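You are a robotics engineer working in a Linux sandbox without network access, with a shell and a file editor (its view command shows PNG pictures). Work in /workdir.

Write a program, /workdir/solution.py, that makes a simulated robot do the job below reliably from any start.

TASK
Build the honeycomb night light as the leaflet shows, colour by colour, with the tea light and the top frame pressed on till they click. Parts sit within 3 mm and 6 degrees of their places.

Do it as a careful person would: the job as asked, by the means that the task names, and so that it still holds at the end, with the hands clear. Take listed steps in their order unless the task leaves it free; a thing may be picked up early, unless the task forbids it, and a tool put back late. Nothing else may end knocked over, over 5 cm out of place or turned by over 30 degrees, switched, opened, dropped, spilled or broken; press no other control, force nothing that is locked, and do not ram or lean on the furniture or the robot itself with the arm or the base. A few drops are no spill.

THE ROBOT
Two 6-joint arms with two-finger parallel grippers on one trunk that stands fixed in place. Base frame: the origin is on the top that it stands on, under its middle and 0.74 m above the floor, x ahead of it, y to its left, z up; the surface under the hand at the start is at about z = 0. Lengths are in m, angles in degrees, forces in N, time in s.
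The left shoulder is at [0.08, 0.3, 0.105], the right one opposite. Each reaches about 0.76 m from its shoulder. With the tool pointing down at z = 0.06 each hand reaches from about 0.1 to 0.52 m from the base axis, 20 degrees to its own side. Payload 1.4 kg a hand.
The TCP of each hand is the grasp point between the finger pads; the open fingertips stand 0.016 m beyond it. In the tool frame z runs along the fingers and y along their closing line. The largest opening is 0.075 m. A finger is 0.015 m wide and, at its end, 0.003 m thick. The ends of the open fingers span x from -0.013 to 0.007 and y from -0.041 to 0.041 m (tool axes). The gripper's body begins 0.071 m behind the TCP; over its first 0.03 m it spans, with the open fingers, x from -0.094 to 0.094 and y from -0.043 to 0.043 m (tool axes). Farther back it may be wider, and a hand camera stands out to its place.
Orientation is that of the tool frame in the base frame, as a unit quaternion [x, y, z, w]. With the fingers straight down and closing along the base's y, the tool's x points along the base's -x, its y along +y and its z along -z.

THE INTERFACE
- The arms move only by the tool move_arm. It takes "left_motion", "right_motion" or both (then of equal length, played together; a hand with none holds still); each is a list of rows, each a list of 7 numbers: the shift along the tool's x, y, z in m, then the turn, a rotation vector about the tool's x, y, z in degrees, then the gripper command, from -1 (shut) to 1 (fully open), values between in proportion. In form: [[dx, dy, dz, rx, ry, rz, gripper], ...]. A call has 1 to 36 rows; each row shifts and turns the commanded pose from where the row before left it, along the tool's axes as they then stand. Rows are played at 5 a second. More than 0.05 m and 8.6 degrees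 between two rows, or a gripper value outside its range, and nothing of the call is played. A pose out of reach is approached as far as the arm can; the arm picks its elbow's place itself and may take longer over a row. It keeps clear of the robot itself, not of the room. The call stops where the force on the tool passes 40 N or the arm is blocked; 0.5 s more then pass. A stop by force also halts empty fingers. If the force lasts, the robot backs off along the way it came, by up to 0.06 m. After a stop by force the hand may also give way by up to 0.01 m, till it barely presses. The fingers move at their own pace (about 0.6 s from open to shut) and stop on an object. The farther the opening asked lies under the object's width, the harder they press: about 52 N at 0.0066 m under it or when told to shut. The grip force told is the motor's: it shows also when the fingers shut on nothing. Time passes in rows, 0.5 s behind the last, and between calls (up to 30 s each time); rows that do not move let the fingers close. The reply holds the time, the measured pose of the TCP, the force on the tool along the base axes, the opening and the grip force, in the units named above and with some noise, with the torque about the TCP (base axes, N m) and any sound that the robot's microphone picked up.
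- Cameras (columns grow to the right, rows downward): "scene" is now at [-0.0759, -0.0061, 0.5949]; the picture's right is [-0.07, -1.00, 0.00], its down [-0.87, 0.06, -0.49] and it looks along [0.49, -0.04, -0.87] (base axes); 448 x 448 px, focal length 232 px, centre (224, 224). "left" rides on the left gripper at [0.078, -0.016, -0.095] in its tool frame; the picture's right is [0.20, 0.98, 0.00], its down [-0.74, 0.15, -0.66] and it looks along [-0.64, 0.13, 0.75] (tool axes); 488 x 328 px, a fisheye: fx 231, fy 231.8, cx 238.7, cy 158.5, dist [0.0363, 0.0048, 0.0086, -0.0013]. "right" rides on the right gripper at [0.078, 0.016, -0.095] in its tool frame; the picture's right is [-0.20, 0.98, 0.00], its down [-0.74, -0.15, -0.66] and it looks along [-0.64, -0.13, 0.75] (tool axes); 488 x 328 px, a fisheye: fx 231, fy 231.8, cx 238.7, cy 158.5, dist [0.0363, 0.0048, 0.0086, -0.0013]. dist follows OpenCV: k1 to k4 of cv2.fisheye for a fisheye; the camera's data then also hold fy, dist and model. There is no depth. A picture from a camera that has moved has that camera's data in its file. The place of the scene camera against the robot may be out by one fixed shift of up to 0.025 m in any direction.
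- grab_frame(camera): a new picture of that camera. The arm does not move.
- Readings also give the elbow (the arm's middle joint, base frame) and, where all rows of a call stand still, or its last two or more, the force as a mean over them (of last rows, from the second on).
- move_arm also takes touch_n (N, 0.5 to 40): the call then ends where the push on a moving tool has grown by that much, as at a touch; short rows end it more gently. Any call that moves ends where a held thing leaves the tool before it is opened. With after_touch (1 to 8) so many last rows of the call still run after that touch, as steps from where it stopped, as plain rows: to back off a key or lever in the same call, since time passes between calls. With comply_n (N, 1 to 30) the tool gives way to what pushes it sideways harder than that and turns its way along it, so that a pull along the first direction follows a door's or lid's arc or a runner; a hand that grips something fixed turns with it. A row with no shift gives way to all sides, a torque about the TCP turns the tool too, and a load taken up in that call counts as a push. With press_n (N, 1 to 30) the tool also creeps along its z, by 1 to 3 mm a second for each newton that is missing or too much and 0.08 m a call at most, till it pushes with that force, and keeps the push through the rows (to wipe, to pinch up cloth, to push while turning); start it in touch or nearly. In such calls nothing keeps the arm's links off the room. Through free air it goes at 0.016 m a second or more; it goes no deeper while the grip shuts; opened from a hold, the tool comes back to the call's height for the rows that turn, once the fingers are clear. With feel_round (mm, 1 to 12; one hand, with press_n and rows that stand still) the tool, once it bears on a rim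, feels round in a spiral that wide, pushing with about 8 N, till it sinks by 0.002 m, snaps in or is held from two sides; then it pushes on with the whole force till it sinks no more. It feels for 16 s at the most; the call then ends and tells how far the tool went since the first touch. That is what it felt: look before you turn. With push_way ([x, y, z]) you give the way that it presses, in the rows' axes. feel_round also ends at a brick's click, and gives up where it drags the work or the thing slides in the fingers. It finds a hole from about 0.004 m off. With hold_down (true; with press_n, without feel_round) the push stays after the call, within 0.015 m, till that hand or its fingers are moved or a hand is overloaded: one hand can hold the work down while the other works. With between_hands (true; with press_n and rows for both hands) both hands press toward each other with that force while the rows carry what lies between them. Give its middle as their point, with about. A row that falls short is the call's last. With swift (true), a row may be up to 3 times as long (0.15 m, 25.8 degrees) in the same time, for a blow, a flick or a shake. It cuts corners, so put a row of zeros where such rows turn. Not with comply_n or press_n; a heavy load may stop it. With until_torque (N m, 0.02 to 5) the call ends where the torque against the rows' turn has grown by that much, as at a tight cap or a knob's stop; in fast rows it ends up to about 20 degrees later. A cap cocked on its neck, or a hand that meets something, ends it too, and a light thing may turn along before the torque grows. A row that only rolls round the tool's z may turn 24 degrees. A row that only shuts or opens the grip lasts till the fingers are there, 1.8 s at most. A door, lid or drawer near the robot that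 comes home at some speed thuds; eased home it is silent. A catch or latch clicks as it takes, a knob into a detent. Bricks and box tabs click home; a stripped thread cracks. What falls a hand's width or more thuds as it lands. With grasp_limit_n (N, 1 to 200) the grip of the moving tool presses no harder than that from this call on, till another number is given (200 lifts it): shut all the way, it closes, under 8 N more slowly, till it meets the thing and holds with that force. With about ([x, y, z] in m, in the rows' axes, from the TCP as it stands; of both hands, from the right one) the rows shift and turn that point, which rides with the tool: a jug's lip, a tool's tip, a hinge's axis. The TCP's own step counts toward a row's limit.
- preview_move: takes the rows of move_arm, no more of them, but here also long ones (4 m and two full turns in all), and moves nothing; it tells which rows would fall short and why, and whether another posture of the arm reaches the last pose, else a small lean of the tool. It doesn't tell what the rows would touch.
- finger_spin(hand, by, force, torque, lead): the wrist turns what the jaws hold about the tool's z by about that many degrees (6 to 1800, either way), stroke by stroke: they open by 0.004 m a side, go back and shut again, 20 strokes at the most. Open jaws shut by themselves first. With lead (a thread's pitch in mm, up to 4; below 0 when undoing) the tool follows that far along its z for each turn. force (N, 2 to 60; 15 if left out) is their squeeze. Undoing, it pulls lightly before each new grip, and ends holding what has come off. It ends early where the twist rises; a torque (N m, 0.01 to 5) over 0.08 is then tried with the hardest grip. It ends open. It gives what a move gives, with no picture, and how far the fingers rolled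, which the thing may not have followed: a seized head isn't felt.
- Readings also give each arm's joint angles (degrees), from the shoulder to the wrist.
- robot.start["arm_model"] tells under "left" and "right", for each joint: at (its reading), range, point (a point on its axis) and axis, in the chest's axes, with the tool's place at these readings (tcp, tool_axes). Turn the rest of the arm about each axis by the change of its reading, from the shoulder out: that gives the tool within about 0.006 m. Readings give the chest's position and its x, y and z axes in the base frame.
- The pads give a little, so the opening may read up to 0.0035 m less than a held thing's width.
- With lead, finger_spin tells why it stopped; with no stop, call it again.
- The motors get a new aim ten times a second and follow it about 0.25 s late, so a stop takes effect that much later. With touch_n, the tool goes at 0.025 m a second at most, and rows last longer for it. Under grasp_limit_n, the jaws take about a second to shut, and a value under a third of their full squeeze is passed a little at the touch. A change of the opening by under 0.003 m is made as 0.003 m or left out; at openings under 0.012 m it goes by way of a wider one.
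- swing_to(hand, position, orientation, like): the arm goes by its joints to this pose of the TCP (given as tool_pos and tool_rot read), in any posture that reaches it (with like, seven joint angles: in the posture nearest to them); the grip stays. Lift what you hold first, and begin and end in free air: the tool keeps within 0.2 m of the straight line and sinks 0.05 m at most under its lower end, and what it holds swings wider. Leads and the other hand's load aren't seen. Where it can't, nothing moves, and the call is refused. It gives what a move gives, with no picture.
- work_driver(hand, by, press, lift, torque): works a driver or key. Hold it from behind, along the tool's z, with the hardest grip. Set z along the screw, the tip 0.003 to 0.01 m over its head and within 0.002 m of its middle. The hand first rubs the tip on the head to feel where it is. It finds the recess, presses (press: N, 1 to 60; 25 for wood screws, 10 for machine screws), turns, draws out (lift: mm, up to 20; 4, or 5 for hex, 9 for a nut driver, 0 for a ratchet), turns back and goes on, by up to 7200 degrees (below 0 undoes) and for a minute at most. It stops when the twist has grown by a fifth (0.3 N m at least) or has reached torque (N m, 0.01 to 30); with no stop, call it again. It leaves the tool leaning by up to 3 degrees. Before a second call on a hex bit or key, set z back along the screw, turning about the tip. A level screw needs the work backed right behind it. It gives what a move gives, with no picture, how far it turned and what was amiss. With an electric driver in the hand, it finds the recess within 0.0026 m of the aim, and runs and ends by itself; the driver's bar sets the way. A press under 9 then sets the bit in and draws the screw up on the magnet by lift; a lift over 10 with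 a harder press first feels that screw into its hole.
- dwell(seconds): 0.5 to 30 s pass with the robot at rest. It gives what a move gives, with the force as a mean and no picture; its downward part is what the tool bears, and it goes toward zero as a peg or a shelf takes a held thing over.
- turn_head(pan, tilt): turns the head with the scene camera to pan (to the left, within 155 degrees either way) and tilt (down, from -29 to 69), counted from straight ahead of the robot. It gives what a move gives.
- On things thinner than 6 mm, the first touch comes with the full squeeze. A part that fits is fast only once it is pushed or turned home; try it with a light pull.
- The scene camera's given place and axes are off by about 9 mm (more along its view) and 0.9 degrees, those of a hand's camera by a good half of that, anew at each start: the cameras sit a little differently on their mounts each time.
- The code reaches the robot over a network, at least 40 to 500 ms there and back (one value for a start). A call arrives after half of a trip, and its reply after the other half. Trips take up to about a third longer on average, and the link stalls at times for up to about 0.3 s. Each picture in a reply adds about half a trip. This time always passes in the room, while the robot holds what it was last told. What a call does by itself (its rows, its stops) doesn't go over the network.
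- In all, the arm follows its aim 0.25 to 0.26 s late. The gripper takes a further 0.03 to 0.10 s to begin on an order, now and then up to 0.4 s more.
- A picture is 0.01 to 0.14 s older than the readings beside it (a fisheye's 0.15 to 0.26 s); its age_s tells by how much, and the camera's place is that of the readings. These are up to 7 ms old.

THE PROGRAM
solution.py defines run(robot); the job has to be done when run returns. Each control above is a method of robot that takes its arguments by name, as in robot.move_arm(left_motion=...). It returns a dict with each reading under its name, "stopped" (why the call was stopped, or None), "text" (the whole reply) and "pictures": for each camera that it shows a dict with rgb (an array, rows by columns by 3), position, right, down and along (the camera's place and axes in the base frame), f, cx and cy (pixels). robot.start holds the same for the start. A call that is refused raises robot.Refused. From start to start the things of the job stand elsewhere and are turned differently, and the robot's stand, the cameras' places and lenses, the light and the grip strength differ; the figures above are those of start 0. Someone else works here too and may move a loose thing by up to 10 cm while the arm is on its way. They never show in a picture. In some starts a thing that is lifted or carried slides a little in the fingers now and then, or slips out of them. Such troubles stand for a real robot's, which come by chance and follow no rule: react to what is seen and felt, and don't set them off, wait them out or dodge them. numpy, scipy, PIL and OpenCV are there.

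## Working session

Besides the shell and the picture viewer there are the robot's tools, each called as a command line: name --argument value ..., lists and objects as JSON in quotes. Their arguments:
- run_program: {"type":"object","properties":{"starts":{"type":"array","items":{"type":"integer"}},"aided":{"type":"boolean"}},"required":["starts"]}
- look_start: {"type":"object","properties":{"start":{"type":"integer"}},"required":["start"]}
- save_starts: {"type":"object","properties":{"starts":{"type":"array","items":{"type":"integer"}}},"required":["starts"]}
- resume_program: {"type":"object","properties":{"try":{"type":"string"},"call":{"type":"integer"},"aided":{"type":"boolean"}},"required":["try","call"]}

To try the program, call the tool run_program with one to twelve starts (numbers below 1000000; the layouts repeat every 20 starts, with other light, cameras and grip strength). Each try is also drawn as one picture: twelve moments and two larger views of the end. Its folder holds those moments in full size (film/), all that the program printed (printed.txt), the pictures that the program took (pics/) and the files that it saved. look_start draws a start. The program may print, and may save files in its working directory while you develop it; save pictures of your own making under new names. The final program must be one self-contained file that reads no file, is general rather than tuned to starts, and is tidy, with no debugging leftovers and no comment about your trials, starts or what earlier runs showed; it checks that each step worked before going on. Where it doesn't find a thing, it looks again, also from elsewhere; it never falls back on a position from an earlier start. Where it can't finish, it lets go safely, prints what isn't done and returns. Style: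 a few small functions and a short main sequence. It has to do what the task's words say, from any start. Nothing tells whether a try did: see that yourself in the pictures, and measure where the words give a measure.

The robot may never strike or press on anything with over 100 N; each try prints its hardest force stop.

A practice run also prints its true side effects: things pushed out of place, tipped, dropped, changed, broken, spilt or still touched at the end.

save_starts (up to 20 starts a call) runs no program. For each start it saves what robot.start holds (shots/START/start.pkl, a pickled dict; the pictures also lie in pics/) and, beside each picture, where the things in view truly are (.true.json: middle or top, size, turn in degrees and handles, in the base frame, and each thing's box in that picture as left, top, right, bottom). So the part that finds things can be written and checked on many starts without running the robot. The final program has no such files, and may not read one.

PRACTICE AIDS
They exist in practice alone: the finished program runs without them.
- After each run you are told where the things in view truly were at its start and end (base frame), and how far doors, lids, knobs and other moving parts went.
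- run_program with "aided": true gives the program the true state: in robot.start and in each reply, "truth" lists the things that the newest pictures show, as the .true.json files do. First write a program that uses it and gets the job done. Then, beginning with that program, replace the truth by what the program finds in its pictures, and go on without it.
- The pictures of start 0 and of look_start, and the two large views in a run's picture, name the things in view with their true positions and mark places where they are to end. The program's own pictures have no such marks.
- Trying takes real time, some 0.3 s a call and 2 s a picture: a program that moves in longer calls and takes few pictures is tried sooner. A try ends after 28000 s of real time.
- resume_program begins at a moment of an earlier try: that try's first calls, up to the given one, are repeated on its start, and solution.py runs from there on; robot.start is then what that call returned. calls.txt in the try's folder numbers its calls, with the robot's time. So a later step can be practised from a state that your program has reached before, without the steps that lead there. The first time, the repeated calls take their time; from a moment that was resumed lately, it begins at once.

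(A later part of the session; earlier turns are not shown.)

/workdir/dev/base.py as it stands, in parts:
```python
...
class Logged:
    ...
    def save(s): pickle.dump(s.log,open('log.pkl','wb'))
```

View /workdir/runs/039_start484/film.png

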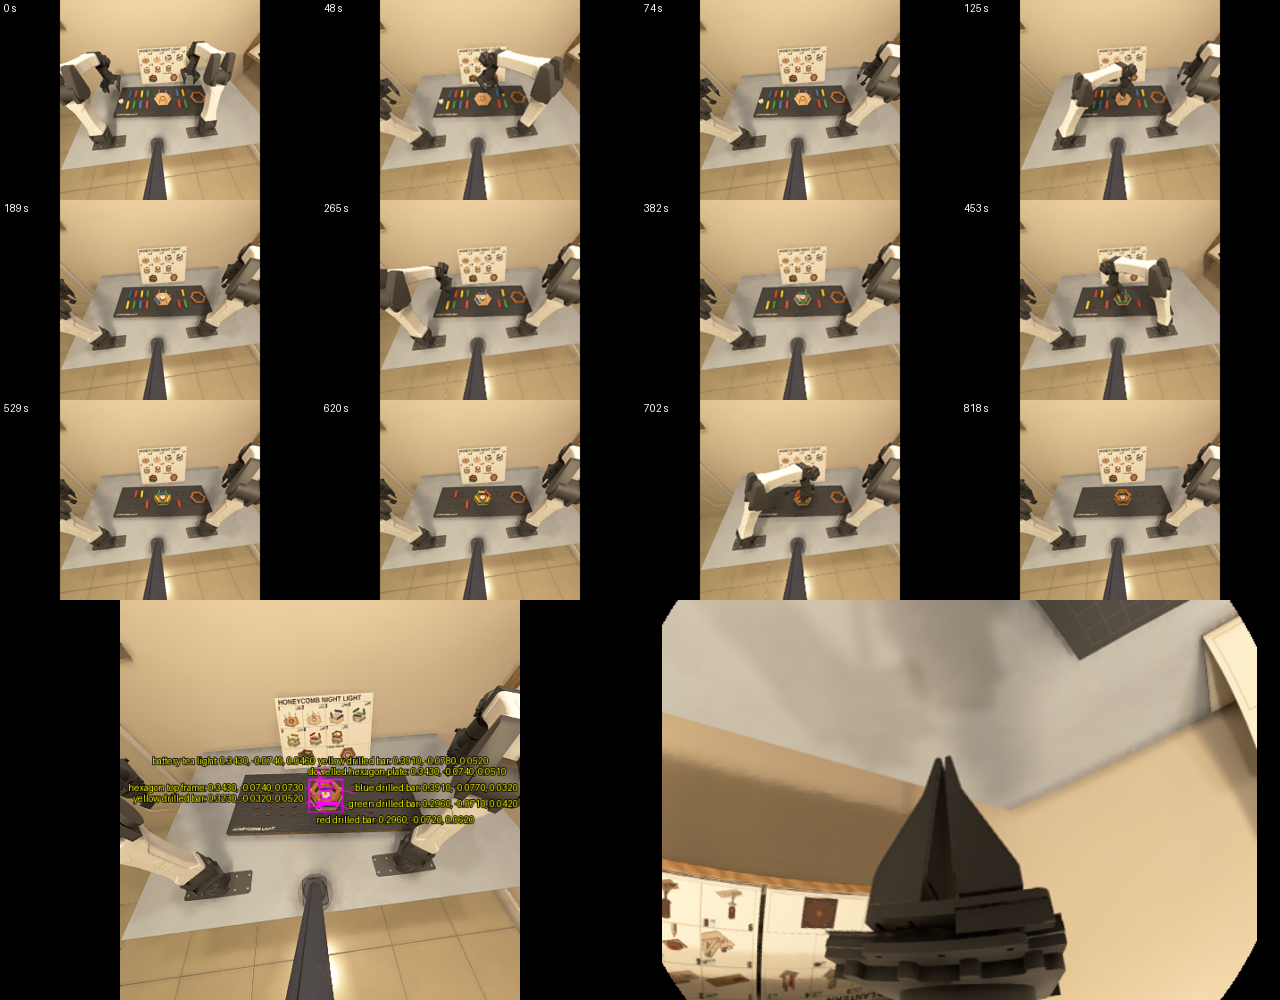

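```bash
cd /workdir && cmp solution.py dev/final_v7.py && echo same && python3 - <<'E'
import glob,os,itertools
for r in sorted(glob.glob('runs/039_*')):
    fs=sorted(os.path.basename(f)[:-4] for f in glob.glob(r+'/pics/*.png'))
    out=[]
    for k,g in itertools.groupby(fs,key=lambda f:f.split('_')[1]):
        g=list(g); out.append(f"{k[0].upper()}{len(g)}" + (f"@{int(g[0][:3])}" if k!='scene' else ''))
    print(r[-3:],' '.join(o for o in out if o!='S1'), '| scenes',sum('scene' in f for f in fs))
E
ls runs/039_start484; grep -ihE 'thud|click|snap|heard|stop' runs/039_*/calls.txt | sort | uniq -c | head
```

```text
same
400 L1@0 R1@0 S2 L1@8 R1@10 L5@14 R5@31 S2 L13@49 R10@102 L10@132 L10@163 R9@194 L9@220 L10@246 R10@274 L9@308 L11@333 L11@370 R10@402 L12@431 R10@466 L1@493 R2@497 | scenes 17
421 L1@0 R1@0 S2 L1@8 R1@10 L5@13 R5@30 S2 L13@48 L9@104 L10@132 R9@163 L10@190 R11@225 L10@259 L10@288 L10@318 R11@346 L9@380 R12@406 L9@445 R11@471 L1@504 R2@508 | scenes 17
442 L1@0 R1@0 S2 L1@8 R1@10 L5@13 R5@29 S2 R11@47 R10@95 R10@128 R11@159 R10@192 R10@222 R9@250 R10@277 R10@307 R10@334 R9@364 R10@389 R10@417 R9@445 L1@470 R2@474 | scenes 17
463 L1@0 R1@0 S2 L1@8 R1@10 L5@13 R5@30 S2 L12@48 L10@104 L11@139 R9@177 R10@206 L9@235 L10@261 L9@290 L10@315 R9@342 R10@368 L9@395 L11@420 R9@451 L1@476 R2@481 | scenes 17
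484 L1@0 R1@0 S2 L1@8 R1@10 L5@13 R5@30 S2 L13@48 R10@103 R11@134 L12@178 R9@211 L11@237 L10@268 R12@299 L11@338 L10@371 R10@402 R10@432 L10@464 R10@497 L1@526 R2@530 | scenes 17
505 L1@0 R1@0 S2 L1@8 R1@10 L5@13 R5@30 S2 L12@48 L9@102 R11@130 L11@166 R10@201 L10@230 L9@262 L10@289 R9@319 L10@345 R10@376 L10@404 L10@436 R12@465 L1@502 R2@505 | scenes 17
526 L1@0 R1@0 S2 L1@8 R1@10 L5@13 R5@30 S2 L12@48 R11@97 L9@136 L10@163 L10@193 R10@227 L10@261 R11@290 L10@322 L9@349 L9@374 R11@399 L11@432 R9@465 L1@490 R2@494 | scenes 17
547 L1@0 R1@0 S2 L1@8 R1@10 L5@14 R5@31 S2 L13@49 R11@113 L9@158 L12@185 L9@226 R10@252 L10@283 R9@313 L11@338 L10@372 L10@406 R9@433 L9@458 R10@483 L1@512 R2@516 | scenes 17
568 L1@0 R1@0 S2 L1@8 R1@10 L5@13 R5@30 S2 L13@48 L9@103 L10@133 R10@167 R10@199 L9@229 L10@256 L10@290 L9@320 R11@347 R10@380 L10@407 L11@435 R10@471 L1@498 R2@502 | scenes 17
589 L1@0 R1@0 S2 L1@8 R1@10 L5@13 R5@30 S2 L12@48 L10@98 R11@134 L10@170 L10@200 R10@236 L10@264 L10@300 L11@328 R10@367 L10@397 R11@426 L10@456 R10@483 L1@513 R2@516 | scenes 17
calls.txt
film
film.png
pics
printed.txt
solution.py
```

```bash
cd /workdir && python3 - <<'E'
import numpy as np
# start plate; end plate; 3 blue, 3 green, 3 yellow, 3 red (x,y,turn); light; frame
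T={400:"304 -29 -87;304 -28 -87;351 -26 -87;278 12 32;282 -71 -27;325 14 -27;256 -31 -87;329 -68 33;282 -71 -27;278 12 32;351 -26 -87;330 -68 33;325 14 -27;256 -31 -87;304 -28 0;304 -28 -87",
421:"343 5 -91;342 9 -91;319 51 28;389 9 89;317 -31 -31;295 11 -91;367 50 -32;365 -32 29;320 51 29;390 9 89;317 -31 -31;365 -33 29;367 50 -32;294 10 -91;342 9 0;342 9 -91",
442:"296 -177 -89;292 -177 -87;340 -174 93;267 -137 32;271 -219 -27;314 -135 -27;245 -179 92;318 -217 33;340 -175 93;267 -136 33;271 -219 -27;318 -217 32;245 -179 93;314 -134 -27;292 -177 0;292 -177 -87",
463:"368 -13 -91;366 -13 -92;344 29 28;413 -15 88;342 -53 -32;319 -12 -92;392 27 -32;389 -55 28;344 29 28;414 -15 89;341 -54 -32;389 -55 28;392 27 -31;319 -12 -91;366 -13 0;366 -13 -92",
484:"344 -74 -95;343 -74 -94;391 -77 86;323 -32 26;317 -114 -34;296 -71 -94;370 -35 -34;364 -117 26;317 -114 -34;323 -32 26;391 -78 -94;365 -117 26;296 -72 -94;370 -35 -34;343 -74 0;343 -74 -94",
505:"359 -33 -88;358 -33 -88;334 8 32;405 -31 92;336 -74 -29;311 -34 -88;381 9 -29;383 -73 31;335 -75 -28;406 -31 91;333 8 32;383 -73 32;381 9 -28;311 -34 -88;358 -33 0;358 -33 -89",
526:"341 -40 -92;339 -41 -93;317 1 27;386 -43 88;313 -81 -32;292 -39 -93;365 -1 -33;361 -82 27;314 -81 -32;387 -42 87;317 2 27;361 -83 27;365 -1 -32;292 -39 -92;339 -41 0;339 -41 -93",
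547:"348 -29 -93;344 -30 -94;323 12 26;391 -34 86;318 -71 -34;297 -28 -94;370 9 -33;366 -73 26;323 12 26;392 -33 86;318 -70 -34;366 -73 26;370 9 -34;297 -28 -93;344 -30 0;344 -30 -94",
568:"355 -44 -88;354 -44 -89;330 -4 31;402 -44 91;331 -86 -29;307 -45 -89;377 -3 -29;379 -85 31;330 -4 31;402 -44 91;331 -86 -29;379 -85 31;378 -3 -29;307 -45 -89;354 -44 0;354 -44 -89",
589:"339 -25 -93;338 -25 -94;317 18 26;386 -28 86;312 -64 -34;291 -21 -94;365 15 -34;359 -67 26;311 -65 -34;386 -28 86;317 18 26;359 -68 26;365 15 -34;291 -22 -94;338 -25 0;338 -25 -94"}
for s,t in T.items():
    a=np.array([[float(v) for v in r.split()] for r in t.split(';')]);p0,p=a[:2];d=[];an=[]
    for i,b in enumerate(a[2:14]):
        angs=p[2]+90+60*np.arange((i//3)%2,6,2)
        e=np.linalg.norm(p[:2]+47.63*np.c_[np.cos(np.radians(angs)),np.sin(np.radians(angs))]-b[:2],axis=1);k=e.argmin()
        d.append(e[k]);an.append(abs((b[2]-angs[k])%180-90))
    d+=[np.linalg.norm(a[14,:2]-p[:2]),np.linalg.norm(a[15,:2]-p[:2])];an.append(abs(a[15,2]-p[2]))
    print(s,'on plate: worst %.1f mm %.0f deg | plate moved %.1f mm %.0f deg'%(max(d),max(an),np.linalg.norm(p[:2]-p0[:2]),p[2]-p0[2]))
E
ls runs | tr '\n' ' '
```

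```text
400 on plate: worst 0.9 mm 1 deg | plate moved 1.0 mm 0 deg
421 on plate: worst 1.3 mm 1 deg | plate moved 4.1 mm 0 deg
442 on plate: worst 1.4 mm 1 deg | plate moved 4.0 mm 2 deg
463 on plate: worst 1.3 mm 1 deg | plate moved 2.0 mm -1 deg
484 on plate: worst 1.4 mm 0 deg | plate moved 1.0 mm 1 deg
505 on plate: worst 1.4 mm 1 deg | plate moved 1.0 mm 0 deg
526 on plate: worst 1.6 mm 1 deg | plate moved 2.2 mm -1 deg
547 on plate: worst 1.6 mm 1 deg | plate moved 4.1 mm -1 deg
568 on plate: worst 1.1 mm 0 deg | plate moved 1.0 mm -1 deg
589 on plate: worst 0.9 mm 0 deg | plate moved 1.0 mm -1 deg
002_start0 003_start0 004_start0 005_start11 005_start12 006_start12 007_start0 007_start21 007_start42 008_start0 008_start21 008_start42 009_start0 010_start0 010_start11 011_start0 011_start11 011_start12 011_start2 011_start3 011_start4 012_start12 013_start3 013_start5 013_start6 014_start1 014_start10 014_start13 014_start14 014_start15 014_start16 014_start17 014_start2 014_start6 014_start7 014_start8 014_start9 015_start20 015_start22 015_start23 015_start24 015_start25 015_start27 015_start31 015_start32 015_start34 015_start37 015_start38 015_start39 016_start20 017_start20 018_start20 019_start39 020_start41 020_start43 020_start46 020_start48 020_start49 020_start50 020_start53 020_start55 020_start56 020_start58 022_start60 022_start61 022_start64 022_start65 022_start67 022_start68 022_start69 022_start72 022_start74 022_start77 022_start78 022_start79 023_start68 023_start79 023_start82 023_start83 023_start84 023_start99 024_start100 024_start101 024_start105 024_start106 024_start109 024_start110 024_start111 024_start113 024_start115 024_start116 025_start120 025_start123 025_start127 025_start133 025_start138 026_start113 027_start113 028_start113 029_start113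 030_start113 031_start113 032_start113 033_start113 034_start113 035_start113 036_start140 036_start143 036_start147 036_start153 036_start158 038_start140 038_start162 038_start164 038_start171 038_start176 038_start179 039_start400 039_start421 039_start442 039_start463 039_start484 039_start505 039_start526 039_start547 039_start568 039_start589 
```

```bash
cd /workdir && python3 - <<'E'
from PIL import Image,ImageDraw
import numpy as np
rs=['039_start421','039_start442','039_start547','024_start113','039_start400','039_start505']
S=Image.new('RGB',(1260,840))
for k,r in enumerate(rs):
    im=Image.open(f'runs/{r}/film.png').convert('RGB');a=np.array(im).astype(int)[600:,:640]
    v,u=np.nonzero((a[...,0]>200)&(a[...,2]>170)&(a[...,1]<70))
    cu,cv=(u.min()+u.max())//2,(v.min()+v.max())//2+600
    c=im.crop((cu-30,cv-30,cu+30,cv+30)).resize((420,420),Image.LANCZOS);ImageDraw.Draw(c).text((3,3),r,fill=(0,255,255))
    S.paste(c,(k%3*420,k//3*420))
S.save('v/a.png')
E
```

```text
(no output)
```

View /workdir/v/a.png

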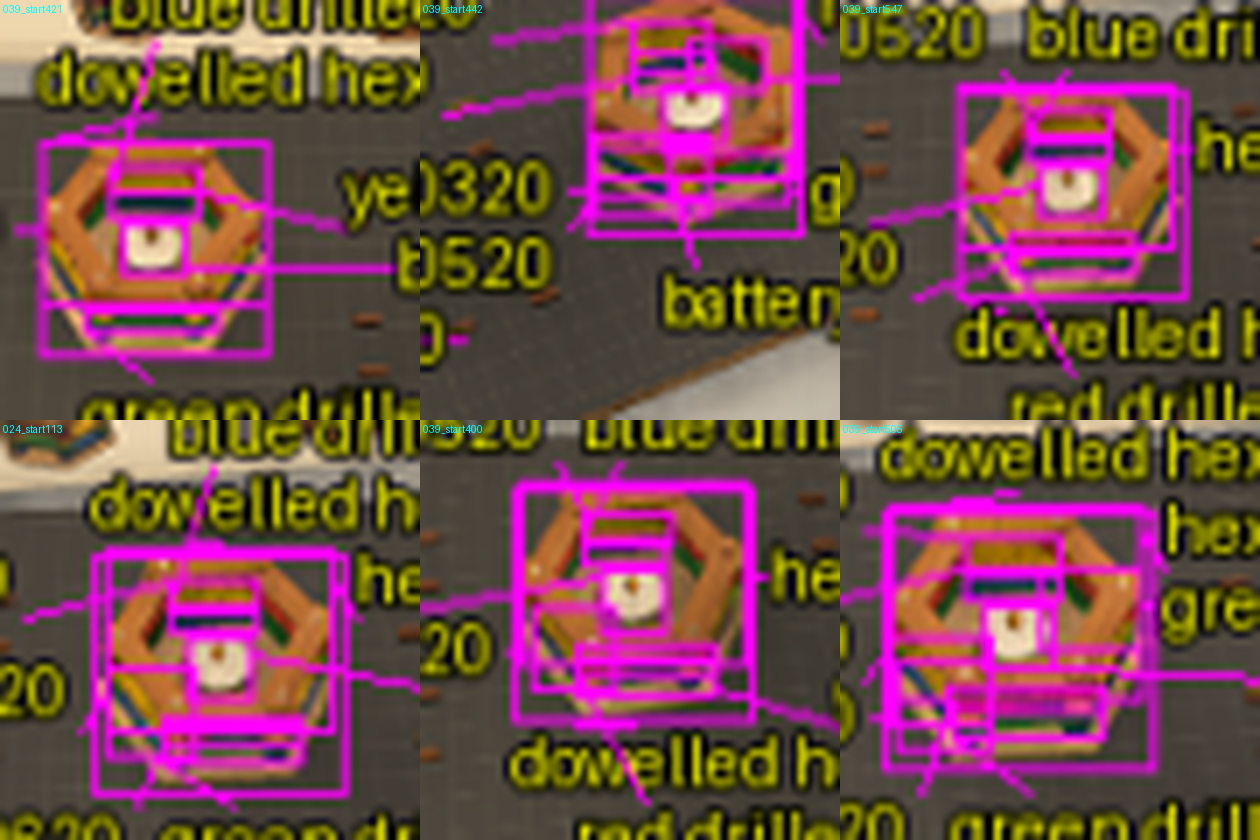

